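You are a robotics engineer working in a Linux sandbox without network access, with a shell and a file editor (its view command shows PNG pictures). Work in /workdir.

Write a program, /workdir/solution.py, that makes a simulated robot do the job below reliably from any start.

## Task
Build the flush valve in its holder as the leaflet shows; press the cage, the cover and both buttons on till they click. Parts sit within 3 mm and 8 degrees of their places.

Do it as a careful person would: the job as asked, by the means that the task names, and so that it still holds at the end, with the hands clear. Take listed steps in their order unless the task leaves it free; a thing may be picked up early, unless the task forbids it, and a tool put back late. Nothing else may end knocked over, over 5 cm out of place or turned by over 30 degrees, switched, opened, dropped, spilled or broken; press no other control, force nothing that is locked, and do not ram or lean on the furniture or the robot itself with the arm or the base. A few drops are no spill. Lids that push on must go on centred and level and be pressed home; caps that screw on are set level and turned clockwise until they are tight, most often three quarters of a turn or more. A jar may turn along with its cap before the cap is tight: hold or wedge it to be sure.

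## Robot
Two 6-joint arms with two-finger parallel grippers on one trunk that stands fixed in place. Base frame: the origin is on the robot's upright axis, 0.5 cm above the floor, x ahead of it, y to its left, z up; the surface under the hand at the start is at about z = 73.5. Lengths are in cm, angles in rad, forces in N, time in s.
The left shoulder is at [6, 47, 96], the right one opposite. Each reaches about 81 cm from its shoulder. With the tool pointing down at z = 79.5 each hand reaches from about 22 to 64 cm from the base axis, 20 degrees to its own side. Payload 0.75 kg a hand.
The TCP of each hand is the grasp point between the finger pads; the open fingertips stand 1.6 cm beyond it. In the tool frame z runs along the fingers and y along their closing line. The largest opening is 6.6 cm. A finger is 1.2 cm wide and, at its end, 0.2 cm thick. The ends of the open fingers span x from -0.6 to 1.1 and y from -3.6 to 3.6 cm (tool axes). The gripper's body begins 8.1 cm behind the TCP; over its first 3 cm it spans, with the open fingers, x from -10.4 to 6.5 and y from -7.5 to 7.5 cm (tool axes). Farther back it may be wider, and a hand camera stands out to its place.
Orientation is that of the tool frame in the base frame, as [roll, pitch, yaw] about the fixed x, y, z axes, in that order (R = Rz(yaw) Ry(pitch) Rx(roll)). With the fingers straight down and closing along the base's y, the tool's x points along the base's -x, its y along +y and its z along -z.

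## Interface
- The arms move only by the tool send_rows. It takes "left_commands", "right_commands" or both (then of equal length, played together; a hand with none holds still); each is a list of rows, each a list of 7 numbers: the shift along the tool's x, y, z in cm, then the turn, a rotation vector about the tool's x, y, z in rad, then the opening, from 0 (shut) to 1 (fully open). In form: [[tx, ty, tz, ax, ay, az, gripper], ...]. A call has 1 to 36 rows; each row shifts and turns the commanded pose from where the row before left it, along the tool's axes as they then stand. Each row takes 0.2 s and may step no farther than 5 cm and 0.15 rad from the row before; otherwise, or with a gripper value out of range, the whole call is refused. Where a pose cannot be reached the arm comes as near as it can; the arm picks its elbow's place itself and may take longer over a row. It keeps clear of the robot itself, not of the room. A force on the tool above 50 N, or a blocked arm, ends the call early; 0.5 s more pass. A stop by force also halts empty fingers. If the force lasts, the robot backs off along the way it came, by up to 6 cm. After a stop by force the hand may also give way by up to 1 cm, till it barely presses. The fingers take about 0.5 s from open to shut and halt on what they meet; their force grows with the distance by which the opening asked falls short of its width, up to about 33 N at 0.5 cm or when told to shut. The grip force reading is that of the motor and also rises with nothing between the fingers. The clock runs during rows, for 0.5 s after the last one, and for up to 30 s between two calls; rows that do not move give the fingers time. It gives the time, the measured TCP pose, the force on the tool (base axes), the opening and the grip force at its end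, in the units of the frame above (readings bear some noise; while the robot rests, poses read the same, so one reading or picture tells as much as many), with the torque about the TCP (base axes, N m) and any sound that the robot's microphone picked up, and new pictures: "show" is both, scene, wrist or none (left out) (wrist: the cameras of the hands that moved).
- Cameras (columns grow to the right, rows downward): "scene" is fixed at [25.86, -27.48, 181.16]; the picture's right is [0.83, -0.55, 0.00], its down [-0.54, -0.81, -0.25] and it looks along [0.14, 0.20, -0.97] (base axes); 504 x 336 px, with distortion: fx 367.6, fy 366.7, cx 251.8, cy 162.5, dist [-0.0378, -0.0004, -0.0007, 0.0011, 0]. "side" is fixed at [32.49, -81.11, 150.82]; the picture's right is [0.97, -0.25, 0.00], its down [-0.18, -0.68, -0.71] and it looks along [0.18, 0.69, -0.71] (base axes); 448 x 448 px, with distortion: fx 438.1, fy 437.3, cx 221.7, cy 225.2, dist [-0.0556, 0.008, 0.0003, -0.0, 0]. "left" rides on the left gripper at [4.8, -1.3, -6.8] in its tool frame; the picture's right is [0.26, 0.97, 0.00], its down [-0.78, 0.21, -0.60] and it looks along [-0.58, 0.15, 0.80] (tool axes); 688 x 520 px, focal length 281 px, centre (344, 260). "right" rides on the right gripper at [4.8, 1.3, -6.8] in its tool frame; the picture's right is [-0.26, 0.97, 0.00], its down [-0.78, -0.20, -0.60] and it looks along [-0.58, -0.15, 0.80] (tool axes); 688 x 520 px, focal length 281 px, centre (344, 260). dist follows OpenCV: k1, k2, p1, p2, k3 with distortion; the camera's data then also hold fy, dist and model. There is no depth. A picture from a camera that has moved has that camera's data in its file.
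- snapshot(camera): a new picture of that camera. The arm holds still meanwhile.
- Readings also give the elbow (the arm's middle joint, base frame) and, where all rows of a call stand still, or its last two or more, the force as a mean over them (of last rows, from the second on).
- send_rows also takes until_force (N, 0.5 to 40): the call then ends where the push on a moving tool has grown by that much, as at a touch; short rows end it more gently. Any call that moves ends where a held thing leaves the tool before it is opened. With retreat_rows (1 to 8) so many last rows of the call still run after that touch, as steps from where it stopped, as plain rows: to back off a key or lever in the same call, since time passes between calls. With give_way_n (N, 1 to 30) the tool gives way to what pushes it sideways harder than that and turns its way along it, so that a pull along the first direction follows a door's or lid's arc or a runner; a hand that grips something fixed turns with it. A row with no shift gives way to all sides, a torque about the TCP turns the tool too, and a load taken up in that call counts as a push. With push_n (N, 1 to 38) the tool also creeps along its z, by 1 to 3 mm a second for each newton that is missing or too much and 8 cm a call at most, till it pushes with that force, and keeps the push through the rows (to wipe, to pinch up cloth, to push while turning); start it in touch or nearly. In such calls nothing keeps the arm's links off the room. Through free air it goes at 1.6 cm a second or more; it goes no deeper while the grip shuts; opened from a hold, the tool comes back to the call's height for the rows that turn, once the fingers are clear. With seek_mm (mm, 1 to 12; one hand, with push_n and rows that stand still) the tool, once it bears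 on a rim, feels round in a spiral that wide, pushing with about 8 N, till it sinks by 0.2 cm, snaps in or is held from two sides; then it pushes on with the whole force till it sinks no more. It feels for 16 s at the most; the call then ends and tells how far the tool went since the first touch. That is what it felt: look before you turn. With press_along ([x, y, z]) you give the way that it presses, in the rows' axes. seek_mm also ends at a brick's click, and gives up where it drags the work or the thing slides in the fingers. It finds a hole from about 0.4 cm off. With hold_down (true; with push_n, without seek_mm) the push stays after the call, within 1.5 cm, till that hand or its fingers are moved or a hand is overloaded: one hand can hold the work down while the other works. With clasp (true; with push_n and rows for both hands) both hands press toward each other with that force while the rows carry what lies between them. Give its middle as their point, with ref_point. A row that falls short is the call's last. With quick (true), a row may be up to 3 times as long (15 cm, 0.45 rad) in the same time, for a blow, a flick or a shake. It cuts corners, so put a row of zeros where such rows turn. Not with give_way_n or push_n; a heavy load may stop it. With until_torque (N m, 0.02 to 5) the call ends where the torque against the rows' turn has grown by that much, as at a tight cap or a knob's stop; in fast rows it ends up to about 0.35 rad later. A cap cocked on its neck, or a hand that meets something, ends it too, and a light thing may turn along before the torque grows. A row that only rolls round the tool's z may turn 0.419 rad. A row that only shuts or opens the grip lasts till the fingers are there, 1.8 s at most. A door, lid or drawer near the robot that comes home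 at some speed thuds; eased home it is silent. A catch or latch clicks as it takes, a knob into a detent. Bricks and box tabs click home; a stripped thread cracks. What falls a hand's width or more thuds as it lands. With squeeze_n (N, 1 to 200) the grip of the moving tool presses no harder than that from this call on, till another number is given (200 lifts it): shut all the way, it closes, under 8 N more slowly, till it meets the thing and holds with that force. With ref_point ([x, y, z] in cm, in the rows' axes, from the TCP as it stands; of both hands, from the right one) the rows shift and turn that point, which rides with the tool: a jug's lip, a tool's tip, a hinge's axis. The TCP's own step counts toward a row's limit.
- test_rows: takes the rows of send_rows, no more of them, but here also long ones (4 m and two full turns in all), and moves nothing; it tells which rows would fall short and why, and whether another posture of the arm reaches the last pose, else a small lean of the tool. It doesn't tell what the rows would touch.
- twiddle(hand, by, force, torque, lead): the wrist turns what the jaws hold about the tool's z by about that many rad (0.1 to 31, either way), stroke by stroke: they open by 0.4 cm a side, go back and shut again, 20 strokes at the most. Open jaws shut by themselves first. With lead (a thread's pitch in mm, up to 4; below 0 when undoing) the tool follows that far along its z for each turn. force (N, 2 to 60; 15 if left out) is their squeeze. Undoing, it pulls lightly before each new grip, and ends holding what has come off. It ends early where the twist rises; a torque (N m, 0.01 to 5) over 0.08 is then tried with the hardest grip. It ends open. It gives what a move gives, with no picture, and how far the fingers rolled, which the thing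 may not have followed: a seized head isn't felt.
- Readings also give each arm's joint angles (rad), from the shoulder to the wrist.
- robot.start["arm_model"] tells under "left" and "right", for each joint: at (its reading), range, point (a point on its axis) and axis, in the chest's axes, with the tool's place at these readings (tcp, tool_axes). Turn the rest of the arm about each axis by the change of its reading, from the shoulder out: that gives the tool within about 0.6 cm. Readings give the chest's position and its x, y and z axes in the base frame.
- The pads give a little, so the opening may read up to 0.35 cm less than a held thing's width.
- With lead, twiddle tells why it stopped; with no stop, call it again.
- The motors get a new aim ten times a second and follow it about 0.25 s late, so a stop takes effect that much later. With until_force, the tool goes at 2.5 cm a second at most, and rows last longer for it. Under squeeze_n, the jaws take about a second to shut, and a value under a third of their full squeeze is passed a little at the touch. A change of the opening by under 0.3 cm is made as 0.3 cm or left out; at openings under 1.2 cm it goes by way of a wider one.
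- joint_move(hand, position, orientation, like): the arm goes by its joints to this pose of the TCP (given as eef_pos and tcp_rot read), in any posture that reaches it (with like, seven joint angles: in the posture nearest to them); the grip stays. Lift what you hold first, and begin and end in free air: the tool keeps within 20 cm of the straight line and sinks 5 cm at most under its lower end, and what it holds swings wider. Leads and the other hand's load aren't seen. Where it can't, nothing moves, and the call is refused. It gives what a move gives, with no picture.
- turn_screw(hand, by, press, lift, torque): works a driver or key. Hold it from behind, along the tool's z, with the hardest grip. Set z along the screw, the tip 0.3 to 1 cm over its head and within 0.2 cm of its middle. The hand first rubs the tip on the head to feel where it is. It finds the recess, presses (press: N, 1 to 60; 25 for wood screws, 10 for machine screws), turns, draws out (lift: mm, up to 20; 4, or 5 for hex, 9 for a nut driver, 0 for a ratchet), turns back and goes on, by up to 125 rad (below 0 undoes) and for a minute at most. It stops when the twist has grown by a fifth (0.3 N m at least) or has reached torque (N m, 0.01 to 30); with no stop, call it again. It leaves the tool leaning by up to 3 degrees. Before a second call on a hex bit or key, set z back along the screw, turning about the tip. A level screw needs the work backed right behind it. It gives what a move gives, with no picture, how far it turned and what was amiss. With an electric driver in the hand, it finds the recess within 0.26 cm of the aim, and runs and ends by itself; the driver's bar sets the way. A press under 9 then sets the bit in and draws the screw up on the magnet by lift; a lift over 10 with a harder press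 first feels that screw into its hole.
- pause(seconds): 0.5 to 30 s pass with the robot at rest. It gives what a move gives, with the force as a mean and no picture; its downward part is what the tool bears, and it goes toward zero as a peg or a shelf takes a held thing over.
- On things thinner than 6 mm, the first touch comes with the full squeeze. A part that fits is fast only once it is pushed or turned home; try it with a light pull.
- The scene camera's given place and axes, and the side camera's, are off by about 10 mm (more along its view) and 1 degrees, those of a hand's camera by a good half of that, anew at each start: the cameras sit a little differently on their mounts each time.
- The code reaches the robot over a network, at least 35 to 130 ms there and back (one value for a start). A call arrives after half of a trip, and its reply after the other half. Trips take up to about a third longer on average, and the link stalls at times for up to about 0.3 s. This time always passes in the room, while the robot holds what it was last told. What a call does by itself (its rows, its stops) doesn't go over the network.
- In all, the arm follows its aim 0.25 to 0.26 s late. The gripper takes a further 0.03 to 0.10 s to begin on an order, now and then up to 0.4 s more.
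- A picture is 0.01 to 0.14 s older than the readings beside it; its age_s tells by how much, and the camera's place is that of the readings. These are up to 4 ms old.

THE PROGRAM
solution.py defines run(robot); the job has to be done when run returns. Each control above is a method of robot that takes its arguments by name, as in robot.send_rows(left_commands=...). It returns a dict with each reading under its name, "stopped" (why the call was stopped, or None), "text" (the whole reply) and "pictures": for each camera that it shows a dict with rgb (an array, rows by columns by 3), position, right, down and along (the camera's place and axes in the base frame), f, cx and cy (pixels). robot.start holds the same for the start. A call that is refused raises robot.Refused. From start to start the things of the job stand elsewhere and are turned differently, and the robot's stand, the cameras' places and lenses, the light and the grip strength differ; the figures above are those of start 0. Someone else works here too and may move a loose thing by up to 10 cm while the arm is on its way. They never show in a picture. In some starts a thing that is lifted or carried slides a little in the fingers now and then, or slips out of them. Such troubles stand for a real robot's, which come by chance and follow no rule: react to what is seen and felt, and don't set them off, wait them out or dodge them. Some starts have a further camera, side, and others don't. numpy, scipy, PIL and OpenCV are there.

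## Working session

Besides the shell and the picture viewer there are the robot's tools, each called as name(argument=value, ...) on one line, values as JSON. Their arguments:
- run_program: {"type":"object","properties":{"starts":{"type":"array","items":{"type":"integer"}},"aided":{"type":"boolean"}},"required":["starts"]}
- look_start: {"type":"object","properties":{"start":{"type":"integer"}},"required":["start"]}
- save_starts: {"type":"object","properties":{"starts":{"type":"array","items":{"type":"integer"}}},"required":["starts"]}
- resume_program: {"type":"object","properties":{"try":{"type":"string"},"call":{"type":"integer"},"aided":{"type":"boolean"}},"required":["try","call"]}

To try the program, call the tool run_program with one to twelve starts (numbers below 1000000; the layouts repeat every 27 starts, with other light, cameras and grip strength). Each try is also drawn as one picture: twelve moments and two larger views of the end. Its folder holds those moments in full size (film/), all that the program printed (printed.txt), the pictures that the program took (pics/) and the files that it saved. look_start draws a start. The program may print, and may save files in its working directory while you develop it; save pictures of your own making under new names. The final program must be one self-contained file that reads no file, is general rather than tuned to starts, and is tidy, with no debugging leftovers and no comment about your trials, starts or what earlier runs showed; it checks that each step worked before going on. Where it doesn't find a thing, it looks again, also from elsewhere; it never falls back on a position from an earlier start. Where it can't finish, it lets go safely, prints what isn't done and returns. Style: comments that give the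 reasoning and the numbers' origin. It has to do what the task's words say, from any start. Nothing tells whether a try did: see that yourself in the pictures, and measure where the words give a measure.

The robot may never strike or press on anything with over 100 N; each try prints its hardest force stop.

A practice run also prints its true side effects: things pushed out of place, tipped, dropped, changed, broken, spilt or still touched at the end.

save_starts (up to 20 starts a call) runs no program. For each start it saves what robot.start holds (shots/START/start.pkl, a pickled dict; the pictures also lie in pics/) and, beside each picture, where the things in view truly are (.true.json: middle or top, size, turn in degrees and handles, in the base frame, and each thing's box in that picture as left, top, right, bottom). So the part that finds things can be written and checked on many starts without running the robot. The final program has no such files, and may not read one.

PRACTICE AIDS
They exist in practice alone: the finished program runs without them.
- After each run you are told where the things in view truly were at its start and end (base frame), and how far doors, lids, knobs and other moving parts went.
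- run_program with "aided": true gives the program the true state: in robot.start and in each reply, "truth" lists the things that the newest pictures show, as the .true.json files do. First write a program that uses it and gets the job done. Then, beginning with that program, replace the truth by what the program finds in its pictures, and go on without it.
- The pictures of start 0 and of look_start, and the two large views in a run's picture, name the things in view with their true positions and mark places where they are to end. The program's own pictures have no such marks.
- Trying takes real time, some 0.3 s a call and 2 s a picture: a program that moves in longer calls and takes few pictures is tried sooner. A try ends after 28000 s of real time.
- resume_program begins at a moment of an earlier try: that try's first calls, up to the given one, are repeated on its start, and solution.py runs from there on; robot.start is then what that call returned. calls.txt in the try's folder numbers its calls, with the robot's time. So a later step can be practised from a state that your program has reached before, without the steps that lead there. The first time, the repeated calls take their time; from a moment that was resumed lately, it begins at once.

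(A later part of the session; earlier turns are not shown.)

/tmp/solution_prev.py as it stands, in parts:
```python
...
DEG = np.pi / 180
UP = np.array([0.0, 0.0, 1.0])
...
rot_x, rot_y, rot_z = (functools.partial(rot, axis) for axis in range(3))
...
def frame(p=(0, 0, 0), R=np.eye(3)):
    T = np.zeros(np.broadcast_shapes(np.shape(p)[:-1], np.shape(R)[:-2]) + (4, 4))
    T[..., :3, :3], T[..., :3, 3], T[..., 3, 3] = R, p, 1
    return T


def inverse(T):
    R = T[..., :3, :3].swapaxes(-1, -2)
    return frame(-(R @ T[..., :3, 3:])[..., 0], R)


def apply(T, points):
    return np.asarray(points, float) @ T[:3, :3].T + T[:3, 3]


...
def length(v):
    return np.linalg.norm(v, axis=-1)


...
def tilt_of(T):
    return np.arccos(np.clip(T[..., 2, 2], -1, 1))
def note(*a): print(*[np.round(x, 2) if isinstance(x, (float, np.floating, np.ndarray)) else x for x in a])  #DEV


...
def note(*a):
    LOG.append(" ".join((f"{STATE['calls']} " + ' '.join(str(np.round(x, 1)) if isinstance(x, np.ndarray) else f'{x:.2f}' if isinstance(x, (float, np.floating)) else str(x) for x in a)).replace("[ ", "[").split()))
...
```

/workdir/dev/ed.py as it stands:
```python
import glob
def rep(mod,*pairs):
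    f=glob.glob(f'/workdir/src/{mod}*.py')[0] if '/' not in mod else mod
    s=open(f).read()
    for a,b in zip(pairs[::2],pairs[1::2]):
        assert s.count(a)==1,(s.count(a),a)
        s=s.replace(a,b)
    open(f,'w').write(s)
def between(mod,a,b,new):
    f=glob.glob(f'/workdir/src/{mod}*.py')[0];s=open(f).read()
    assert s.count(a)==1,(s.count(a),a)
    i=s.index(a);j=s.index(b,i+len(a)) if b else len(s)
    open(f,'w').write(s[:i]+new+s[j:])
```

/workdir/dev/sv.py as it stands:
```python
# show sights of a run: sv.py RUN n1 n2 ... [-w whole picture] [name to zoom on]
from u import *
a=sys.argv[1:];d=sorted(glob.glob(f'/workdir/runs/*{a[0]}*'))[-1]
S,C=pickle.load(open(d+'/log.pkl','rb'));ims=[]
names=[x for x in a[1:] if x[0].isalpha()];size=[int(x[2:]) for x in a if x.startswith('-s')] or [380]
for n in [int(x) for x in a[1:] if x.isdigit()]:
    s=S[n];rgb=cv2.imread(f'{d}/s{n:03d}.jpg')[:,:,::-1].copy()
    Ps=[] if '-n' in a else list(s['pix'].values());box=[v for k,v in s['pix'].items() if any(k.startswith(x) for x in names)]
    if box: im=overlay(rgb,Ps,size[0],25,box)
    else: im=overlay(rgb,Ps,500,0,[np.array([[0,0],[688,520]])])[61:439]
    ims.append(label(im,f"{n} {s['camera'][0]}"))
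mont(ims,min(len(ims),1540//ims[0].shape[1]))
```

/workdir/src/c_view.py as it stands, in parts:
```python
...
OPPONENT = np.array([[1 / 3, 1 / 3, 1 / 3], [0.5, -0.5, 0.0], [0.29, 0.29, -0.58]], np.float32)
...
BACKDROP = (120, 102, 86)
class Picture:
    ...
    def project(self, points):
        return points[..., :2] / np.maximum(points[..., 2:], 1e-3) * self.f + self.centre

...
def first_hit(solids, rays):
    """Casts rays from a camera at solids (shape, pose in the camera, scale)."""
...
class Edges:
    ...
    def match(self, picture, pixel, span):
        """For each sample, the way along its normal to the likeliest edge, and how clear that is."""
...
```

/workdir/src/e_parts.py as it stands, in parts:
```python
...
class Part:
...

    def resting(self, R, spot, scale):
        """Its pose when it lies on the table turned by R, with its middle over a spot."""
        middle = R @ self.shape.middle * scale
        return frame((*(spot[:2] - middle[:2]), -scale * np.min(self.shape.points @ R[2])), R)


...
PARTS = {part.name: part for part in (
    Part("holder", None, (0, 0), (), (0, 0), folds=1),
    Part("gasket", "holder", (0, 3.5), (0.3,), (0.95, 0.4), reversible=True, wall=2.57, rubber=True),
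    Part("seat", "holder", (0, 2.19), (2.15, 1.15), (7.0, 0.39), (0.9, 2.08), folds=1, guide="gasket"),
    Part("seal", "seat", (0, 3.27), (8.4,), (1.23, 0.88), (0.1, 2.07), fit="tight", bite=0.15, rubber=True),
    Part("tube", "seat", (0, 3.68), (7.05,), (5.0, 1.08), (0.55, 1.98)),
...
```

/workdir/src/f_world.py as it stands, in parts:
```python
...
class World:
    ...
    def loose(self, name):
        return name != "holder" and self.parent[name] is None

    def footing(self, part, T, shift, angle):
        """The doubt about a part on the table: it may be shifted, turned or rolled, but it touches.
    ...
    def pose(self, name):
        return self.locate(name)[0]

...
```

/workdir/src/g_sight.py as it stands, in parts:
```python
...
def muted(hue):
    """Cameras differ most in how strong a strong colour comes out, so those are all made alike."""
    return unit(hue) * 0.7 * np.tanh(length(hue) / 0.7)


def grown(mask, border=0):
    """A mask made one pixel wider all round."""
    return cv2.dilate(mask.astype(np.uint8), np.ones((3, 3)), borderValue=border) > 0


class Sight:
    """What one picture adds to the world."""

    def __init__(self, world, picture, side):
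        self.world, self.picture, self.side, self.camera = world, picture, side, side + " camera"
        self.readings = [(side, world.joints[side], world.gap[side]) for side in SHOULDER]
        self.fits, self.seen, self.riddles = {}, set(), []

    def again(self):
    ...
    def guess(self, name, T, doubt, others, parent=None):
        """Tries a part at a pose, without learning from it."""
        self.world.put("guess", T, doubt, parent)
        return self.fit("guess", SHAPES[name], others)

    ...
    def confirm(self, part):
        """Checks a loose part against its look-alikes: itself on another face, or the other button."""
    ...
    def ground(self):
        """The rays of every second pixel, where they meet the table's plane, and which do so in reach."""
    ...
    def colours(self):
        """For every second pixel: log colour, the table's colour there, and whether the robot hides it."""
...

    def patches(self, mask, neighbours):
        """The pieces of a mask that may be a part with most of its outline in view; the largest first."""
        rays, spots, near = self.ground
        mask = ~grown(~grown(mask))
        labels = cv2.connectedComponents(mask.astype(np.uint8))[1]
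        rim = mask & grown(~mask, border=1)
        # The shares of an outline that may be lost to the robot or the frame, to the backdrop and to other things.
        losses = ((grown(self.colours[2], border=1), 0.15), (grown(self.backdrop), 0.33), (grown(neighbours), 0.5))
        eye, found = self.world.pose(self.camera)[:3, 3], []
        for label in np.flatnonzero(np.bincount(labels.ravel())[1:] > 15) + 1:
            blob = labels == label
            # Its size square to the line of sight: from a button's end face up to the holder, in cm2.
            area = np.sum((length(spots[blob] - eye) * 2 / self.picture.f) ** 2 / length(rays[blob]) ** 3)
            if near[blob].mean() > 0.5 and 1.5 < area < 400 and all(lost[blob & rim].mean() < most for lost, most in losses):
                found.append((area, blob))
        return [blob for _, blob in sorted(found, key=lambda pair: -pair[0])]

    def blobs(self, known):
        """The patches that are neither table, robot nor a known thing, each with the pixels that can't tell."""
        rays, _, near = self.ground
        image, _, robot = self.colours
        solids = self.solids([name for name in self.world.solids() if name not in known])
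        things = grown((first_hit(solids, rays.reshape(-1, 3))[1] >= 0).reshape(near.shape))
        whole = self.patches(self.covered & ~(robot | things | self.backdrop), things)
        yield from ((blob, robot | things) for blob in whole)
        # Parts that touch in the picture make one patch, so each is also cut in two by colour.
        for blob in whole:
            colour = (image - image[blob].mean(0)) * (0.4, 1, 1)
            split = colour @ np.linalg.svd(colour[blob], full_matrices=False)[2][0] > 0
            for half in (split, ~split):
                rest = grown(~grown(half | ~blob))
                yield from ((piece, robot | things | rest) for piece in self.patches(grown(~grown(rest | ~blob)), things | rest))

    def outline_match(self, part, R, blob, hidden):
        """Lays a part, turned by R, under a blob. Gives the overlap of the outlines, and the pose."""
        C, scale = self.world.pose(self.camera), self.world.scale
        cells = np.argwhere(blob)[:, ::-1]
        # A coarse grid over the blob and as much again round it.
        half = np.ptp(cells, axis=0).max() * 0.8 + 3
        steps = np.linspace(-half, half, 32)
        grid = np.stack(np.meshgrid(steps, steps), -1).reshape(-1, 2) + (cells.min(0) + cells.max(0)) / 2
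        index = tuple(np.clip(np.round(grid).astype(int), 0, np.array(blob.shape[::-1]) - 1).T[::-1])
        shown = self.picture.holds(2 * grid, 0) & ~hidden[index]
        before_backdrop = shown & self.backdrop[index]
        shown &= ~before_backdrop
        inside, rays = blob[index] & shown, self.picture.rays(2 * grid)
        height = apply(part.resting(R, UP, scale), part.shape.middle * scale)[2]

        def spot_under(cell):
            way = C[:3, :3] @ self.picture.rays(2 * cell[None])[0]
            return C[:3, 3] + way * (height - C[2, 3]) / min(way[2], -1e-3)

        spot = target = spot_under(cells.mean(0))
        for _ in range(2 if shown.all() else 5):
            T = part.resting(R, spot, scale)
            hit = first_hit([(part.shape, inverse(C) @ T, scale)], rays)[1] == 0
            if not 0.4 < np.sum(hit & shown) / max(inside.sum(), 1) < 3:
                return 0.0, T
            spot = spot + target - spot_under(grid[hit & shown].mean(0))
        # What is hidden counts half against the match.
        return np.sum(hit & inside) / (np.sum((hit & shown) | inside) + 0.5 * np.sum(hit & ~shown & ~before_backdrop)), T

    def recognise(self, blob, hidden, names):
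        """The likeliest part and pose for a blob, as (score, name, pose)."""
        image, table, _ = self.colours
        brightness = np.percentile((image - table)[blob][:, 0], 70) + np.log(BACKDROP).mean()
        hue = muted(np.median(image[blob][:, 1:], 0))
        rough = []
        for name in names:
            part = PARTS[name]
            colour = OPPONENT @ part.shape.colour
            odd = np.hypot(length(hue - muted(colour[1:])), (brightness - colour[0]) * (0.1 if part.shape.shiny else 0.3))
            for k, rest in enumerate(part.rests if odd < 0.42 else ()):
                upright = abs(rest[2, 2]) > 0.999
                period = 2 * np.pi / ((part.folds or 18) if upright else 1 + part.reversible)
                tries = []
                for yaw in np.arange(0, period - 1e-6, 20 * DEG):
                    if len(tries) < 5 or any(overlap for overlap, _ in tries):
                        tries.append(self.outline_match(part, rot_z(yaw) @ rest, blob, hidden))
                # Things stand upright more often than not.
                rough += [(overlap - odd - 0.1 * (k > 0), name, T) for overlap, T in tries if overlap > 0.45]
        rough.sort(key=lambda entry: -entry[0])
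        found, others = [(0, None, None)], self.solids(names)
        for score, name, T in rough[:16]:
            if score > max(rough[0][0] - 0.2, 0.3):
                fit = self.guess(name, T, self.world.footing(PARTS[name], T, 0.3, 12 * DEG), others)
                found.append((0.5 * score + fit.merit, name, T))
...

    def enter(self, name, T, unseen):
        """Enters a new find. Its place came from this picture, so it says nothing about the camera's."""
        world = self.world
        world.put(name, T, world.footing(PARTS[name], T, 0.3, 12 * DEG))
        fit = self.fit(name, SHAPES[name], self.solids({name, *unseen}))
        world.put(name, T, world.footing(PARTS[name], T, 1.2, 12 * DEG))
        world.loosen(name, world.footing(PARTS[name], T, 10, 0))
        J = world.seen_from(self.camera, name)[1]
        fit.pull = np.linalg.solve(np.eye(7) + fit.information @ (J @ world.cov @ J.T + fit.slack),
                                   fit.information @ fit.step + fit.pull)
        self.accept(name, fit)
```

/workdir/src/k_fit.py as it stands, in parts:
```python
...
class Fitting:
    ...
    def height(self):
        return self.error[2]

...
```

run_program(starts=[84,86,88,91,94,108,114,115,116,117], aided=true)

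```text
start 84: the program ran to its end; ended at 819 s after 595 calls; force stops 0; side effects: none; picture: runs/022_start84/film.png
truly, at the start (base frame, cm): tank gasket middle [58.5, 19.2, 74.5], turned -105.0 degrees; valve seat middle [35.0, 3.9, 79.7], turned 108.0 degrees; valve seal middle [55.6, -9.9, 74.6], turned -169.0 degrees; lift tube middle [50.6, 32.3, 77.6], turned 90.0 degrees; green float middle [56.8, 45.1, 75.0], turned -175.0 degrees; blue float middle [47.8, 46.5, 75.4], turned 110.0 degrees; overflow pipe middle [45.7, -10.8, 79.9], turned -65.0 degrees; overflow funnel middle [34.5, -22.3, 75.4], turned -174.0 degrees; valve cage middle [62.7, 3.3, 76.5], turned -167.0 degrees; top cover middle [60.7, -34.8, 75.1], turned 111.0 degrees; big button middle [40.6, -7.5, 74.7], turned -137.0 degrees; small button middle [64.3, -5.0, 74.7], turned -6.0 degrees
truly, at the end (base frame, cm): tank gasket middle [53.7, 7.4, 77.8], turned -165.0 degrees; valve seat middle [53.5, 5.5, 81.8], turned -95.0 degrees; valve seal middle [53.7, 7.3, 79.8], turned 136.0 degrees; lift tube middle [53.7, 7.3, 83.2], turned 121.0 degrees; green float middle [53.7, 7.3, 81.8], turned 56.0 degrees; blue float middle [53.7, 7.3, 84.1], turned 83.0 degrees; overflow pipe middle [53.2, 2.4, 84.6], turned -99.0 degrees; overflow funnel middle [53.1, 2.3, 90.6], turned 144.0 degrees; valve cage middle [53.7, 7.3, 83.1], turned -140.0 degrees; top cover middle [53.5, 5.3, 88.0], turned -96.0 degrees; big button middle [53.8, 8.3, 89.1], turned -96.0 degrees; small button middle [53.5, 6.1, 89.1], turned -96.0 degrees
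tube: it isn't between the fingers
The valve is built.
595 sim 819.00 real 1650.87 pictures 216

start 86: the program ran to its end; ended at 911 s after 678 calls; force stops 0; side effects: none; picture: runs/022_start86/film.png
truly, at the start (base frame, cm): tank gasket middle [56.8, 21.6, 74.7], turned 14.0 degrees; valve seat middle [32.3, 39.0, 80.1], turned 69.0 degrees; valve seal middle [55.7, 52.3, 74.8], turned 98.0 degrees; lift tube middle [50.4, 30.4, 77.9], turned 2.0 degrees; green float middle [57.5, 6.6, 75.2], turned -32.0 degrees; blue float middle [39.9, 24.8, 75.6], turned -47.0 degrees; overflow pipe middle [66.3, -11.6, 80.2], turned -102.0 degrees; overflow funnel middle [49.7, -32.9, 75.6], turned -31.0 degrees; valve cage middle [48.9, -14.2, 76.8], turned 20.0 degrees; top cover middle [25.1, -0.9, 75.4], turned -21.0 degrees; big button middle [45.8, -3.5, 74.9], turned -134.0 degrees; small button middle [63.7, -3.6, 74.9], turned 124.0 degrees; valve leaflet middle [76.9, 21.4, 86.8], turned -92.0 degrees
truly, at the end (base frame, cm): tank gasket middle [47.2, 9.4, 78.1], turned -28.0 degrees; valve seat middle [47.5, 7.5, 82.2], turned -84.0 degrees; valve seal middle [47.2, 9.4, 80.2], turned -53.0 degrees; lift tube middle [47.3, 9.4, 83.7], turned -81.0 degrees; green float middle [47.3, 9.4, 82.2], turned -54.0 degrees; blue float middle [47.3, 9.5, 84.6], turned 168.0 degrees; overflow pipe middle [47.8, 4.3, 85.1], turned -62.0 degrees; overflow funnel middle [47.9, 4.3, 91.3], turned 95.0 degrees; valve cage middle [47.2, 9.4, 83.6], turned -128.0 degrees; top cover middle [47.5, 7.3, 88.6], turned -84.0 degrees; big button middle [47.1, 10.3, 89.8], turned 96.0 degrees; small button middle [47.4, 8.1, 89.8], turned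 -83.0 degrees
The valve is built.
678 sim 911.30 real 1835.12 pictures 244

start 88: the program ran to its end; ended at 773 s after 579 calls; force stops 0; side effects: none; picture: runs/022_start88/film.png
truly, at the start (base frame, cm): tank gasket middle [27.8, 3.5, 74.2], turned 164.0 degrees; valve seat middle [47.8, 27.7, 79.6], turned 72.0 degrees; valve seal middle [42.5, -13.9, 74.3], turned -110.0 degrees; lift tube middle [37.2, 41.6, 77.4], turned -145.0 degrees; green float middle [66.9, 28.4, 74.7], turned -149.0 degrees; blue float middle [37.3, 9.9, 75.1], turned -1.0 degrees; overflow pipe middle [49.4, -11.8, 79.8], turned -54.0 degrees; overflow funnel middle [54.5, -41.4, 75.1], turned 122.0 degrees; valve cage middle [57.8, -10.2, 76.3], turned 116.0 degrees; top cover middle [31.4, -28.0, 74.9], turned -37.0 degrees; big button middle [38.8, -1.1, 74.4], turned -130.0 degrees; small button middle [48.5, -17.0, 74.4], turned 5.0 degrees
truly, at the end (base frame, cm): tank gasket middle [48.3, 2.4, 77.6], turned -69.0 degrees; valve seat middle [48.3, 0.4, 81.8], turned -89.0 degrees; valve seal middle [48.2, 2.4, 79.8], turned 0.0 degrees; lift tube middle [48.2, 2.4, 83.3], turned -134.0 degrees; green float middle [48.3, 2.4, 81.8], turned 172.0 degrees; blue float middle [48.2, 2.4, 84.2], turned 49.0 degrees; overflow pipe middle [48.3, -2.8, 84.7], turned -49.0 degrees; overflow funnel middle [48.4, -2.8, 91.0], turned 80.0 degrees; valve cage middle [48.3, 2.4, 83.2], turned -134.0 degrees; top cover middle [48.3, 0.3, 88.3], turned -90.0 degrees; big button middle [48.3, 3.3, 89.5], turned -91.0 degrees; small button middle [48.3, 1.1, 89.5], turned 90.0 degrees
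cover: it isn't between the fingers
The valve is built.
579 sim 772.80 real 1600.80 pictures 216

start 91: the program ran to its end; ended at 788 s after 601 calls; force stops 0; side effects: none; picture: runs/022_start91/film.png
truly, at the start (base frame, cm): tank gasket middle [53.1, 17.9, 74.8], turned -178.0 degrees; valve seat middle [34.2, 15.4, 80.3], turned -152.0 degrees; valve seal middle [63.0, 36.0, 74.9], turned -24.0 degrees; lift tube middle [49.6, 28.6, 78.1], turned 56.0 degrees; green float middle [36.1, 5.4, 75.3], turned 43.0 degrees; blue float middle [40.4, 26.9, 75.7], turned 168.0 degrees; overflow pipe middle [45.0, -24.7, 80.5], turned -119.0 degrees; overflow funnel middle [58.9, 0.7, 75.7], turned -168.0 degrees; valve cage middle [62.6, -12.7, 76.9], turned 158.0 degrees; top cover middle [53.3, -27.4, 75.4], turned -90.0 degrees; big button middle [47.8, -12.9, 75.0], turned -34.0 degrees; small button middle [53.9, -13.7, 75.0], turned -74.0 degrees
truly, at the end (base frame, cm): tank gasket middle [47.8, 1.8, 78.3], turned 123.0 degrees; valve seat middle [47.9, -0.2, 82.5], turned -88.0 degrees; valve seal middle [47.8, 1.9, 80.4], turned -32.0 degrees; lift tube middle [47.8, 1.9, 84.1], turned -24.0 degrees; green float middle [47.9, 1.9, 82.6], turned 97.0 degrees; blue float middle [47.9, 1.8, 85.0], turned 95.0 degrees; overflow pipe middle [48.0, -3.5, 85.5], turned -105.0 degrees; overflow funnel middle [47.9, -3.4, 92.0], turned 177.0 degrees; valve cage middle [47.8, 1.8, 84.0], turned -132.0 degrees; top cover middle [47.8, -0.3, 89.2], turned -89.0 degrees; big button middle [47.8, 2.8, 90.3], turned -89.0 degrees; small button middle [47.8, 0.5, 90.3], turned 89.0 degrees
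cover: it isn't between the fingers
cover: it doesn't show clearly in the hand
cover: the right arm can't reach there
The valve is built.
601 sim 788.30 real 1558.07 pictures 226

start 94: the program ran to its end; ended at 749 s after 595 calls; force stops 0; side effects: none; picture: runs/022_start94/film.png
truly, at the start (base frame, cm): tank gasket middle [54.4, 18.9, 73.8], turned 29.0 degrees; valve seat middle [39.9, 37.8, 79.0], turned 147.0 degrees; valve seal middle [35.5, 22.0, 73.9], turned -23.0 degrees; lift tube middle [60.3, 6.4, 76.9], turned -16.0 degrees; green float middle [64.6, 32.9, 74.3], turned 117.0 degrees; blue float middle [63.9, 19.7, 74.7], turned -8.0 degrees; overflow pipe middle [41.9, -17.0, 79.2], turned -124.0 degrees; overflow funnel middle [47.8, -28.3, 74.7], turned -160.0 degrees; valve cage middle [55.9, -3.2, 75.8], turned -25.0 degrees; top cover middle [32.0, 6.0, 74.5], turned -63.0 degrees; big button middle [59.6, -17.3, 74.0], turned 98.0 degrees; small button middle [29.3, -4.6, 74.0], turned -154.0 degrees
truly, at the end (base frame, cm): tank gasket middle [48.1, 5.3, 77.1], turned 31.0 degrees; valve seat middle [48.0, 3.4, 81.1], turned -92.0 degrees; valve seal middle [48.0, 5.3, 79.2], turned -2.0 degrees; lift tube middle [48.1, 5.3, 82.5], turned -35.0 degrees; green float middle [48.0, 5.3, 81.1], turned 57.0 degrees; blue float middle [48.1, 5.3, 83.4], turned -29.0 degrees; overflow pipe middle [47.9, 0.4, 83.9], turned -128.0 degrees; overflow funnel middle [47.9, 0.4, 89.9], turned -159.0 degrees; valve cage middle [48.1, 5.3, 82.4], turned -137.0 degrees; top cover middle [48.0, 3.3, 87.3], turned -92.0 degrees; big button middle [48.1, 6.2, 88.4], turned 87.0 degrees; small button middle [48.0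, 4.1, 88.4], turned -92.0 degrees
The valve is built.
595 sim 749.30 real 1738.37 pictures 224

start 108: the program ran to its end; ended at 965 s after 739 calls; force stops 0; side effects: none; picture: runs/022_start108/film.png
truly, at the start (base frame, cm): tank gasket middle [37.9, 27.3, 74.0], turned -77.0 degrees; valve seat middle [33.5, -11.0, 79.5], turned -29.0 degrees; valve seal middle [21.2, 15.6, 74.1], turned -152.0 degrees; lift tube middle [48.9, 18.6, 77.3], turned -138.0 degrees; green float middle [43.7, 4.5, 74.5], turned -172.0 degrees; blue float middle [61.9, 26.2, 74.9], turned -7.0 degrees; overflow pipe middle [66.4, -23.4, 79.7], turned -99.0 degrees; overflow funnel middle [39.2, -47.0, 74.9], turned 74.0 degrees; valve cage middle [49.4, -49.3, 76.1], turned -70.0 degrees; top cover middle [45.5, -27.5, 74.7], turned -150.0 degrees; big button middle [46.3, -39.6, 74.2], turned -172.0 degrees; small button middle [40.7, -20.0, 74.2], turned 1.0 degrees
truly, at the end (base frame, cm): tank gasket middle [49.4, -7.6, 77.5], turned -20.0 degrees; valve seat middle [49.5, -9.7, 81.7], turned -85.0 degrees; valve seal middle [49.3, -7.7, 79.7], turned -35.0 degrees; lift tube middle [49.3, -7.7, 83.2], turned -108.0 degrees; green float middle [49.4, -7.7, 81.7], turned -108.0 degrees; blue float middle [49.3, -7.7, 84.1], turned 49.0 degrees; overflow pipe middle [49.8, -12.9, 84.7], turned -165.0 degrees; overflow funnel middle [49.7, -13.0, 91.0], turned 12.0 degrees; valve cage middle [49.3, -7.7, 83.1], turned -40.0 degrees; top cover middle [49.5, -9.8, 88.3], turned -85.0 degrees; big button middle [49.3, -6.7, 89.4], turned 95.0 degrees; small button middle [49.4, -9.0, 89.4], turned 95.0 degrees
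pipe: it doesn't show clearly in the hand
The valve is built.
739 sim 964.50 real 2106.68 pictures 263

start 114: the program ran to its end; ended at 796 s after 621 calls; force stops 0; side effects: none; picture: runs/022_start114/film.png
truly, at the start (base frame, cm): tank gasket middle [52.1, 10.6, 74.3], turned -83.0 degrees; valve seat middle [42.9, 29.8, 79.5], turned -5.0 degrees; valve seal middle [59.5, 33.1, 74.4], turned 75.0 degrees; lift tube middle [41.7, 1.2, 77.4], turned 75.0 degrees; green float middle [58.2, -21.6, 74.8], turned -49.0 degrees; blue float middle [66.6, 30.4, 75.2], turned 135.0 degrees; overflow pipe middle [47.4, -34.5, 79.7], turned -87.0 degrees; overflow funnel middle [32.8, -22.4, 75.2], turned 50.0 degrees; valve cage middle [64.0, -33.1, 76.3], turned 144.0 degrees; top cover middle [27.2, -31.5, 75.0], turned 96.0 degrees; big button middle [45.4, -44.2, 74.5], turned -164.0 degrees; small button middle [38.9, -16.4, 74.5], turned -166.0 degrees
truly, at the end (base frame, cm): tank gasket middle [49.9, -4.2, 77.6], turned -52.0 degrees; valve seat middle [49.7, -6.1, 81.6], turned -94.0 degrees; valve seal middle [49.9, -4.3, 79.6], turned 105.0 degrees; lift tube middle [49.9, -4.3, 83.0], turned 103.0 degrees; green float middle [50.0, -4.3, 81.6], turned 43.0 degrees; blue float middle [49.9, -4.3, 83.9], turned 79.0 degrees; overflow pipe middle [49.5, -9.2, 84.4], turned -68.0 degrees; overflow funnel middle [49.6, -9.1, 90.4], turned -16.0 degrees; valve cage middle [49.9, -4.3, 82.9], turned -49.0 degrees; top cover middle [49.8, -6.3, 87.8], turned -93.0 degrees; big button middle [49.9, -3.4, 88.9], turned -94.0 degrees; small button middle [49.8, -5.5, 88.9], turned -94.0 degrees
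seal: it has turned too far in the fingers
The valve is built.
621 sim 795.80 real 1775.64 pictures 227

start 115: the program ran to its end; ended at 874 s after 666 calls; force stops 0; side effects: none; picture: runs/022_start115/film.png
truly, at the start (base frame, cm): tank gasket middle [27.8, 3.5, 74.2], turned 164.0 degrees; valve seat middle [47.8, 27.7, 79.6], turned 72.0 degrees; valve seal middle [42.5, -13.8, 74.3], turned -110.0 degrees; lift tube middle [37.2, 41.7, 77.4], turned -145.0 degrees; green float middle [66.9, 28.5, 74.7], turned -149.0 degrees; blue float middle [37.3, 9.9, 75.1], turned -1.0 degrees; overflow pipe middle [49.4, -11.8, 79.8], turned -54.0 degrees; overflow funnel middle [54.5, -41.4, 75.1], turned 122.0 degrees; valve cage middle [57.8, -10.2, 76.3], turned 116.0 degrees; top cover middle [31.5, -28.0, 74.9], turned -37.0 degrees; big button middle [38.8, -1.1, 74.4], turned -130.0 degrees; small button middle [48.5, -17.0, 74.4], turned 5.0 degrees; valve leaflet middle [77.6, 1.2, 86.5], turned -102.0 degrees
truly, at the end (base frame, cm): tank gasket middle [48.3, 2.4, 77.6], turned -73.0 degrees; valve seat middle [48.4, 0.4, 81.8], turned -87.0 degrees; valve seal middle [48.2, 2.4, 79.8], turned 2.0 degrees; lift tube middle [48.2, 2.3, 83.3], turned -128.0 degrees; green float middle [48.2, 2.3, 81.8], turned 151.0 degrees; blue float middle [48.2, 2.3, 84.2], turned -32.0 degrees; overflow pipe middle [48.5, -2.8, 84.7], turned 39.0 degrees; overflow funnel middle [48.5, -2.7, 91.0], turned 151.0 degrees; valve cage middle [48.3, 2.4, 83.2], turned -132.0 degrees; top cover middle [48.4, 0.3, 88.3], turned -87.0 degrees; big button middle [48.2, 3.3, 89.5], turned -88.0 degrees; small button middle [48.3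, 1.1, 89.5], turned 93.0 degrees
small button: it isn't between the fingers
The valve is built.
666 sim 873.90 real 1961.13 pictures 230

start 116: the program ran to its end; ended at 134 s after 61 calls; force stops 0; side effects: none; picture: runs/022_start116/film.png
truly, at the start (base frame, cm): tank gasket middle [30.6, -2.2, 75.1], turned 46.0 degrees; valve seat middle [42.3, 3.5, 80.2], turned -93.0 degrees; valve seal middle [43.5, 29.1, 75.2], turned 126.0 degrees; lift tube middle [50.1, 26.2, 78.1], turned 167.0 degrees; green float middle [56.9, 20.2, 75.6], turned 12.0 degrees; blue float middle [70.4, 34.0, 76.0], turned 29.0 degrees; overflow pipe middle [46.6, -27.9, 80.4], turned -117.0 degrees; overflow funnel middle [63.8, -5.2, 76.0], turned 139.0 degrees; valve cage middle [58.2, -16.0, 77.1], turned 125.0 degrees; top cover middle [63.5, -38.7, 75.7], turned -73.0 degrees; big button middle [43.4, -15.0, 75.3], turned 46.0 degrees; small button middle [39.2, -8.0, 75.3], turned -40.0 degrees
truly, at the end (base frame, cm): tank gasket middle [30.6, -2.2, 75.1], turned 46.0 degrees; valve seat middle [42.3, 3.5, 80.2], turned -93.0 degrees; valve seal middle [43.5, 29.1, 75.2], turned 126.0 degrees; lift tube middle [50.1, 26.2, 78.1], turned 167.0 degrees; green float middle [56.9, 20.2, 75.6], turned 12.0 degrees; blue float middle [70.4, 34.0, 76.0], turned 29.0 degrees; overflow pipe middle [46.6, -27.9, 80.4], turned -117.0 degrees; overflow funnel middle [63.8, -5.2, 76.0], turned 139.0 degrees; valve cage middle [58.2, -16.0, 77.1], turned 125.0 degrees; top cover middle [63.5, -38.7, 75.7], turned -73.0 degrees; big button middle [43.4, -15.0, 75.3], turned 46.0 degrees; small button middle [39.2, -8.0, 75.3], turned -40.0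 degrees
Stopped: the holder is nowhere to be seen
Not fitted: gasket, seat, seal, tube, green float, blue float, cage, pipe, cover, funnel, big button, small button
61 sim 133.50 real 181.06 pictures 50

start 117: the program ran to its end; ended at 865 s after 612 calls; force stops 0; side effects: none; picture: runs/022_start117/film.png
truly, at the start (base frame, cm): tank gasket middle [33.7, 2.5, 73.5], turned -141.0 degrees; valve seat middle [39.9, 18.3, 78.7], turned 88.0 degrees; valve seal middle [61.4, 11.0, 73.6], turned -33.0 degrees; lift tube middle [54.1, 32.5, 76.6], turned -2.0 degrees; green float middle [64.7, 41.3, 74.0], turned -57.0 degrees; blue float middle [63.2, 25.0, 74.4], turned 10.0 degrees; overflow pipe middle [51.6, -22.9, 78.9], turned -92.0 degrees; overflow funnel middle [27.2, -12.1, 74.4], turned 110.0 degrees; valve cage middle [53.0, -14.3, 75.5], turned 35.0 degrees; top cover middle [45.0, -14.3, 74.1], turned -83.0 degrees; big button middle [43.6, 7.6, 73.7], turned -15.0 degrees; small button middle [62.5, -11.2, 73.7], turned -115.0 degrees
truly, at the end (base frame, cm): tank gasket middle [52.9, 3.5, 76.8], turned 102.0 degrees; valve seat middle [52.9, 1.5, 80.9], turned -88.0 degrees; valve seal middle [52.9, 3.4, 78.9], turned -61.0 degrees; lift tube middle [52.9, 3.4, 82.3], turned -167.0 degrees; green float middle [52.9, 3.4, 80.9], turned -119.0 degrees; blue float middle [52.9, 3.4, 83.2], turned -19.0 degrees; overflow pipe middle [53.0, -1.6, 83.7], turned -114.0 degrees; overflow funnel middle [52.9, -1.5, 89.8], turned 52.0 degrees; valve cage middle [52.9, 3.4, 82.2], turned -134.0 degrees; top cover middle [52.9, 1.4, 87.1], turned -90.0 degrees; big button middle [52.9, 4.3, 88.3], turned -88.0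 degrees; small button middle [52.9, 2.2, 88.3], turned 93.0 degrees
gasket: it isn't between the fingers
The valve is built.
612 sim 865.30 real 1947.12 pictures 222
```

```bash
cd /workdir && grep found runs/022_start116/log.txt | cut -c1-200; python3 dev/sv.py 022_start116 0 2 6 7 39 49
```

```text
0 found [('big button', 1.13), ('seal', 1.21), ('green float', 1.19), ('small button', 1.1)] missing 9 32.77
0 found [('cover', 1.03), ('funnel', 1.14), ('pipe', 1.2), ('cage', 1.01)] missing 5 15.53
2 found [('tube', 1.32), ('blue float', 1.26), ('gasket', 1.25)] missing {'seat', 'holder'} 10.85
```

View /tmp/a.png

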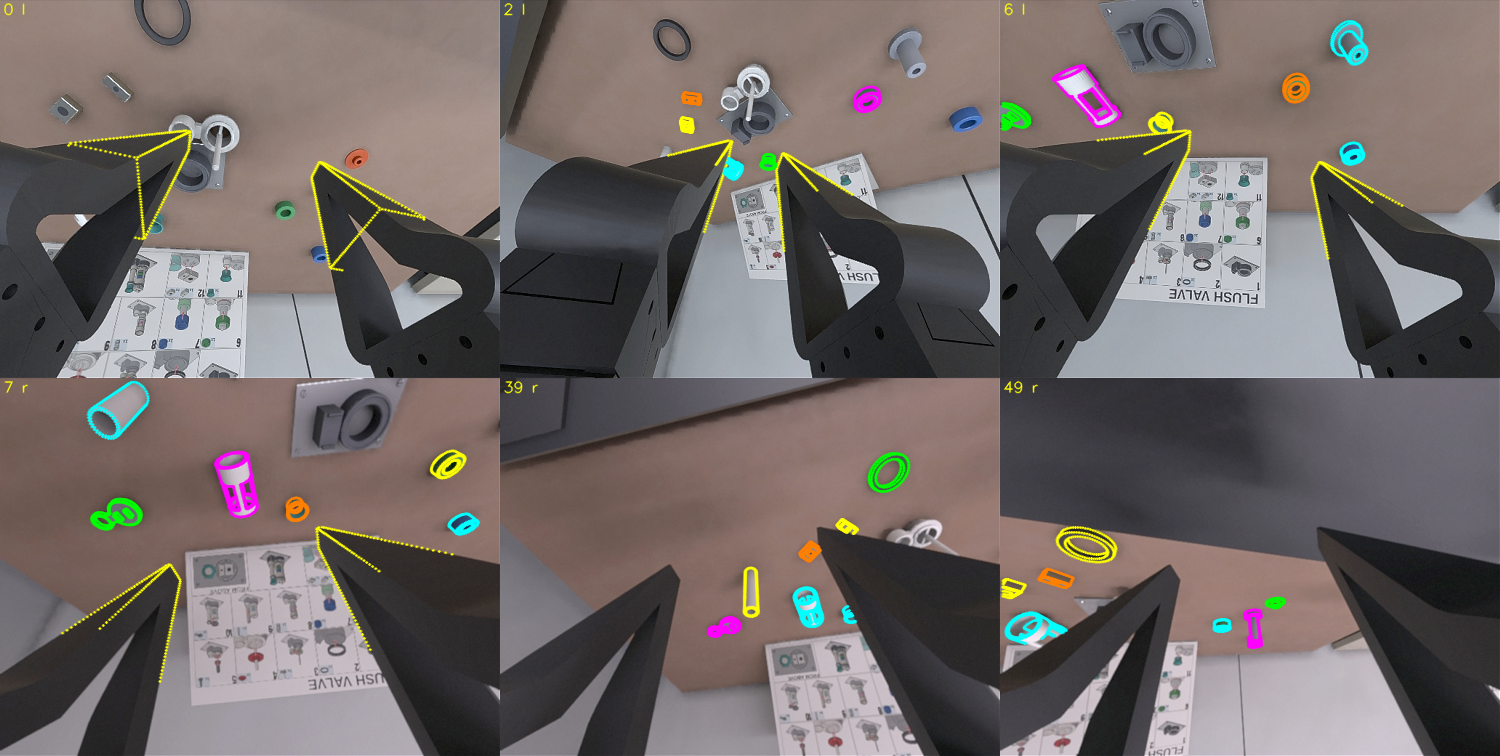

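```bash
cd /workdir && cat dev/trec.py; python3 dev/sv.py 022_start116 42 43 44 45 46 47 -n; python3 -c "
import cv2;a=cv2.imread('/tmp/a.png');cv2.imwrite('/tmp/a.png',cv2.resize(a,None,fx=.7,fy=.7,interpolation=cv2.INTER_AREA))"
```

```text
# trec.py RUN... [-only a,b] : per picture of the survey, which parts are found from scratch
from u import *
only=[a[2:].split(',') for a in sys.argv if a.startswith('-o')]
for run in [a for a in sys.argv[1:] if a[0]!='-']:
    d,S,C=load_run(run);ref=world_of(S[-1]);cnt=collections.Counter();bad=[];t=time.time()
    tr={NAMES.get(k,k):v for k,v in S[29]['truth'].items()}
    names=only[0] if only else list(PARTS)
    for n in range(20,30):
        w=world_of(S[n])
        for k in names: w.value.pop(k,None);w.missing.add(k)
        si=Sight(w,picture_of(d,S[n]),S[n]['camera'].split()[0]);si.seen=set(w.things);si.search()
        for k in set(names)-w.missing:
            c=apply(w.pose(k),SHAPES[k].middle*w.scale)[:2]
            want=np.array(tr[k]['centre'][:2]) if k in tr else apply(ref.pose(k),SHAPES[k].middle*w.scale)[:2]
            if length(c-want)<2 and abs(wrap(tilt_of(w.pose(k))-90*DEG*(k=='cage'),np.pi*(2-PARTS[k].reversible)))<.3: cnt[k]+=1
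            else: bad.append((n,k,round(length(c-want)),round(tilt_of(w.pose(k))/DEG),round(float(w.trust[k]),2)))
    print(run,round(time.time()-t),' '.join(f'{k[:3]}{cnt[k]}' for k in names),bad,flush=True)
```

View /tmp/a.png

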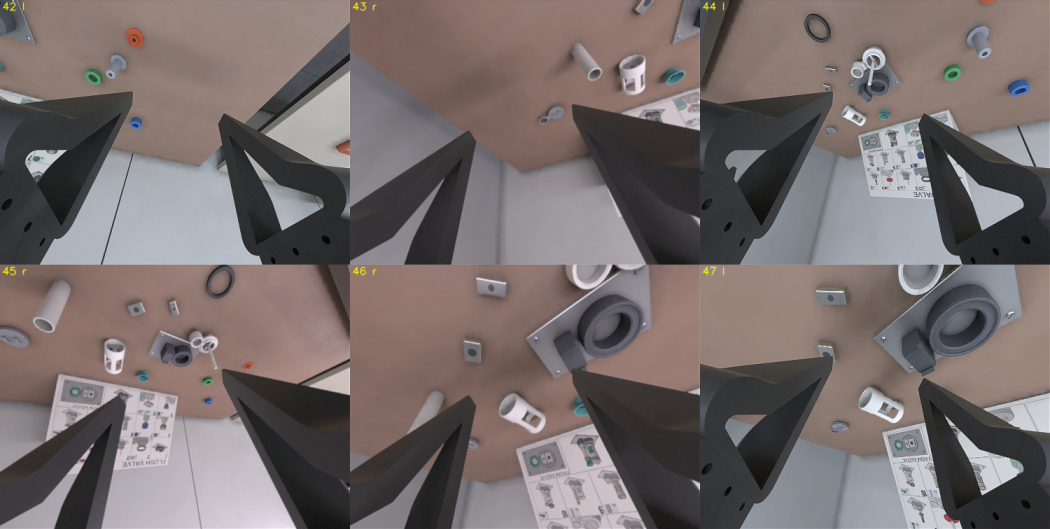

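```bash
cd /workdir && (dev/py dev/trec.py 022_start116 022_start117 022_start91 022_start84 -oholder,seat,pipe,small\ button > /tmp/old1.txt &) ; sleep 3; cat > /tmp/e.py <<'E'
from ed import *
between('g_','    def patches(self, mask','    def outline_match','''    def blobs(self, known):
        """The patches that are neither table, robot nor a known thing, the largest first.

        With each come the pixels that can't tell, and whether most of its outline is in view.
        """
        rays, spots, near = self.ground
        solids = self.solids([name for name in self.world.solids() if name not in known])
        robot, things = self.colours[2], grown((first_hit(solids, rays.reshape(-1, 3))[1] >= 0).reshape(near.shape))
        mask = ~grown(~self.covered | robot | things | self.backdrop)
        labels = cv2.connectedComponents(mask.astype(np.uint8))[1]
        rim = mask & grown(~mask, border=1)
        # The shares of an outline that may be lost to the robot or the frame, to the backdrop and to other things.
        losses = ((grown(robot, border=1), 0.15), (grown(self.backdrop), 0.33), (grown(things), 0.5))
        eye, found = self.world.pose(self.camera)[:3, 3], []
        for label in np.flatnonzero(np.bincount(labels.ravel())[1:] > 15) + 1:
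            blob = labels == label
            # Its size square to the line of sight: from a button's end face up to the holder, in cm2.
            area = np.sum((length(spots[blob] - eye) * 2 / self.picture.f) ** 2 / length(rays[blob]) ** 3)
            loss = max(lost[blob & rim].mean() / most for lost, most in losses)
            if near[blob].mean() > 0.5 and 1.5 < area < 400 and loss < 2:
                found.append((area, blob, robot | things, loss < 1))
        return [entry[1:] for entry in sorted(found, key=lambda entry: -entry[0])]

    def spots_under(self, cells, height):
        """Where the lines of sight through some of every second pixel come down to a height."""
        C = self.world.pose(self.camera)
        way = self.picture.rays(2 * np.atleast_2d(cells)) @ C[:3, :3].T
        return C[:3, 3] + way * (height - C[2, 3]) / np.minimum(way[:, 2:], -1e-3)

    def oddness(self, part, pixels):
        """How unlike a part's colour some pixels are; its own give up to about 0.3."""
        image, table, _ = self.colours
        brightness = np.percentile(image[pixels][:, 0] - table[pixels][:, 0], 70) + np.log(BACKDROP).mean()
        colour = OPPONENT @ part.shape.colour
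        return np.hypot(length(muted(np.median(image[pixels][:, 1:], 0)) - muted(colour[1:])),
                        (brightness - colour[0]) * (0.1 if part.shape.shiny else 0.3))

''')
E
grep -n "mask = ~grown(~grown(mask))" src/g_sight.py
```

```text
180:        mask = ~grown(~grown(mask))
```

```bash
cd /workdir && sed -i 's/mask = ~grown(~self.covered | robot | things | self.backdrop)/mask = ~grown(~grown(self.covered \& ~(robot | things | self.backdrop)))/' /tmp/e.py && cat >> /tmp/e.py <<'E'
between('g_','        height = apply(part.resting(R, UP, scale)','    def enter(self','''        height = apply(part.resting(R, UP, scale), part.shape.middle * scale)[2]
        spot = target = self.spots_under(cells.mean(0), height)[0]
        for _ in range(2 if shown.all() else 5):
            T = part.resting(R, spot, scale)
            hit = first_hit([(part.shape, inverse(C) @ T, scale)], rays)[1] == 0
            if not 0.4 < np.sum(hit & shown) / max(inside.sum(), 1) < 3:
                return 0.0, T
            spot = spot + target - self.spots_under(grid[hit & shown].mean(0), height)[0]
        # What is hidden counts half against the match.
        return np.sum(hit & inside) / (np.sum((hit & shown) | inside) + 0.5 * np.sum(hit & ~shown & ~before_backdrop)), T

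    def guesses_filling(self, blob, hidden, names):
        """The likeliest parts and poses that would fill a blob, as (score, name, pose)."""
        found = []
        for name in names:
            odd = self.oddness(PARTS[name], blob)
            for k, turns in enumerate(PARTS[name].attitudes(20 * DEG) if odd < 0.42 else ()):
                tries = []
                for R in turns:
                    if len(tries) < 5 or any(overlap for overlap, _ in tries):
                        tries.append(self.outline_match(PARTS[name], R, blob, hidden))
                # Things stand upright more often than not.
                found += [(overlap - odd - 0.1 * (k > 0), name, T) for overlap, T in tries if overlap > 0.45]
        return leading(found, 16)

    def guesses_within(self, blob, hidden, names):
        """Parts that touch in the picture make one blob, so each is slid to where it lies within that."""
        back, scale, found = inverse(self.world.pose(self.camera)), self.world.scale, []
        cells = np.argwhere(blob)[:, ::-1]
        cells = cells[np.all(cells % int(1 + np.sqrt(len(cells) / 400)) == 0, 1)]
        # Bare table where the part should be counts heavily against it; beyond the frame nothing can be told.
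        worth = np.pad(np.where(grown(blob), 1, np.where(hidden | self.backdrop, 0, -3)), 1)
        for name in names:
            part, guesses = PARTS[name], []
            skin = part.shape.skin[::1 + len(part.shape.skin) // 150] * scale
            for k, turns in enumerate(part.attitudes(10 * DEG)):
                for R in turns:
                    T = part.resting(R, np.zeros(2), scale)
                    spots = self.spots_under(cells, apply(T, part.shape.middle * scale)[2]) * (1, 1, 0)
                    pixels = self.picture.project(apply(back @ T, skin) + (spots @ back[:3, :3].T)[:, None]) / 2
                    columns, rows = np.clip(np.round(pixels).astype(int), -1, blob.shape[::-1]).T
                    values = worth[rows + 1, columns + 1]
                    best = values.mean(0).argmax()
                    inside = values[:, best] > 0
                    share = cv2.contourArea(cv2.convexHull(pixels[best].astype(np.float32))) * inside.mean() / blob.sum()
                    if share > 0.2 and values[:, best].mean() > 0.3:
                        odd = self.oddness(part, (rows[inside, best], columns[inside, best]))
                        guesses.append((values[:, best].mean() - odd - 0.1 * (k > 0) - 0.3 * max(1 - share, 0),
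                                        name, frame(spots[best]) @ T))
            found += leading(guesses, 6)
        return found

    def recognise(self, guesses, names):
        """The guess that the picture's edges bear out best, as (score, name, pose)."""
        others, found = self.solids(names), [(0, None, None)]
        for score, name, T in guesses:
            fit = self.guess(name, T, self.world.footing(PARTS[name], T, 0.3, 12 * DEG), others)
            found.append((0.5 * score + fit.merit, name, T))
        return max(found, key=lambda entry: entry[0])

    def search(self):
        """Looks for the missing parts among what the known ones don't explain."""
        world = self.world
        tried = []
        while world.missing:
            unseen = [name for name in PARTS if name in world.missing or world.loose(name) and name not in self.seen]
            blobs = self.blobs([name for name in world.things if name not in unseen])
            # Sliding is slow, and is kept for the last few parts.
            for guesses, blob, hidden in ([(self.guesses_filling, blob, hidden) for blob, hidden, whole in blobs if whole]
                                          + [(self.guesses_within, *entry[:2]) for entry in blobs if len(world.missing) < 6]):
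                if any(way == guesses and np.sum(blob & old) > 0.8 * np.sum(blob | old) for way, old in tried):
                    continue
                tried.append((guesses, blob))
                score, name, T = self.recognise(guesses(blob, hidden, unseen), unseen)
                if guesses == self.guesses_within and score > 0.85: note("within", name, score, T[:3, 3], tilt_of(T) / DEG)  #DEV
                # Right guesses score 1 to 1.3. A part believed to lie elsewhere needs a better score than it had.
                if score > 0.95 and (name in world.missing or score > world.trust[name] + 0.05):
                    self.enter(name, T, unseen)
                    world.trust[name] = score
                    world.missing.discard(name)
                    self.confirm(PARTS[name])
                    break
            else:
                self.riddles = [np.median(self.ground[1][blob], 0) for blob, _, whole in blobs if whole]
                return

''')
rep('g_','class Sight:','''def leading(guesses, most):
    """The best few of some guesses, which begin with their scores."""
    guesses = sorted(guesses, key=lambda guess: -guess[0])[:most]
    return [guess for guess in guesses if guess[0] > max(guesses[0][0] - 0.2, 0.3)]


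class Sight:''')
rep('e_','''    def resting(self''','''    def attitudes(self, step):
        """For each face that it can rest on, its turns at every step of yaw that makes it look different."""
        for rest in self.rests:
            folds = (self.folds or 360) if abs(rest[2, 2]) > 0.999 else 1 + self.reversible
            yield rot_z(np.arange(0, 2 * np.pi / folds - 1e-6, step)) @ rest

    def resting(self''')
E
dev/py /tmp/e.py;  dev/py dev/trec.py 022_start116 -oholder,seat,pipe,small\ button; cat /tmp/old1.txt
```

```text
within seat 1.14 [44.51  5.34  0.  ] 0.0
confirm small button 90.04 1.0 small button 0.0 1.27
022_start116 10 hol0 sea0 pip5 sma3 []Traceback (most recent call last):
  File "/workdir/dev/trec.py", line 14, in <module>
    want=np.array(tr[k]['centre'][:2]) if k in tr else apply(ref.pose(k),SHAPES[k].middle*w.scale)[:2]
                                                             ~~~~~~~~^^^
  File "/workdir/src/f_world.py", line 94, in pose
    return self.locate(name)[0]
           ~~~~~~~~~~~^^^^^^
  File "/workdir/src/f_world.py", line 89, in locate
    J = adjoint(inverse(self.value[name])) @ J
                        ~~~~~~~~~~^^^^^^
KeyError: 'holder'
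```

```bash
cd /workdir && sed -i "s/else apply(ref.pose(k),SHAPES\[k\].middle\*w.scale)\[:2\]/else apply(ref.pose(k),SHAPES[k].middle*w.scale)[:2] if k in ref.value else np.array([50.5,3.5])/" dev/trec.py && dev/py dev/trec.py 022_start116 022_start117 022_start91 022_start84 -oholder,seat,pipe,small\ button; cat /tmp/old1.txt
```

```text
within seat 1.14 [44.51  5.34  0.  ] 0.0
confirm small button 90.04 1.0 small button 0.0 1.27
within holder 1.12 [50.68  2.05  0.  ] 0.0
within holder 1.15 [49.39  1.57  0.  ] 0.0
within holder 1.1 [50.33  1.81  0.  ] 0.0
within small button 1.2 [74.78 16.93  0.67] 90.0
within small button 0.98 [ 76.61 -28.06   0.  ] 0.0
confirm small button 0.01 0.52 small button 90.0 0.9
022_start116 35 hol0 sea2 pip5 sma3 [(22, 'holder', 3, 0, 1.11), (23, 'holder', 4, 0, 1.12), (26, 'holder', 4, 0, 1.15), (27, 'holder', 4, 0, 1.1), (28, 'small button', 44, 90, 1.2), (29, 'small button', 44, 90, 0.98)]
within holder 0.99 [52.78  3.71  0.  ] 0.0
within small button 1.02 [55.04  8.27  0.  ] 0.0
confirm small button 0.01 0.58 big button 90.0 0.96
within small button 1.05 [72.11 20.5   0.  ] 0.0
confirm small button 0.02 0.67 small button 90.0 0.91
022_start117 41 hol5 sea5 pip5 sma7 [(28, 'small button', 34, 90, 1.05)]
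within holder 0.96 [47.88  1.14  0.  ] 0.0
within seat 0.95 [36.1  15.68  0.  ] 0.0
within small button 1.16 [76.2  30.35  0.73] 90.0
confirm small button 90.04 0.88 big button 90.0 0.94
within small button 1.1 [75.3  31.78  0.73] 90.0
022_start91 28 hol3 sea3 pip3 sma6 [(28, 'small button', 50, 90, 1.1)]
within pipe 0.92 [16.13  9.23  1.23] 89.97
within holder 1.01 [54.12  7.42  0.  ] 0.0
within holder 1.01 [53.89  7.04  0.  ] 0.0
within small button 1.02 [50.77 12.4   0.  ] 0.0
confirm small button 0.01 0.65 small button 90.0 0.82
022_start84 30 hol6 sea5 pip3 sma6 [(28, 'small button', 22, 90, 1.02)]
confirm small button 90.04 1.0 small button 0.0 1.27
022_start116 10 hol0 sea0 pip5 sma3 []
022_start117 24 hol4 sea5 pip5 sma7 []
022_start91 19 hol2 sea3 pip3 sma6 []
022_start84 27 hol4 sea5 pip3 sma6 []
```

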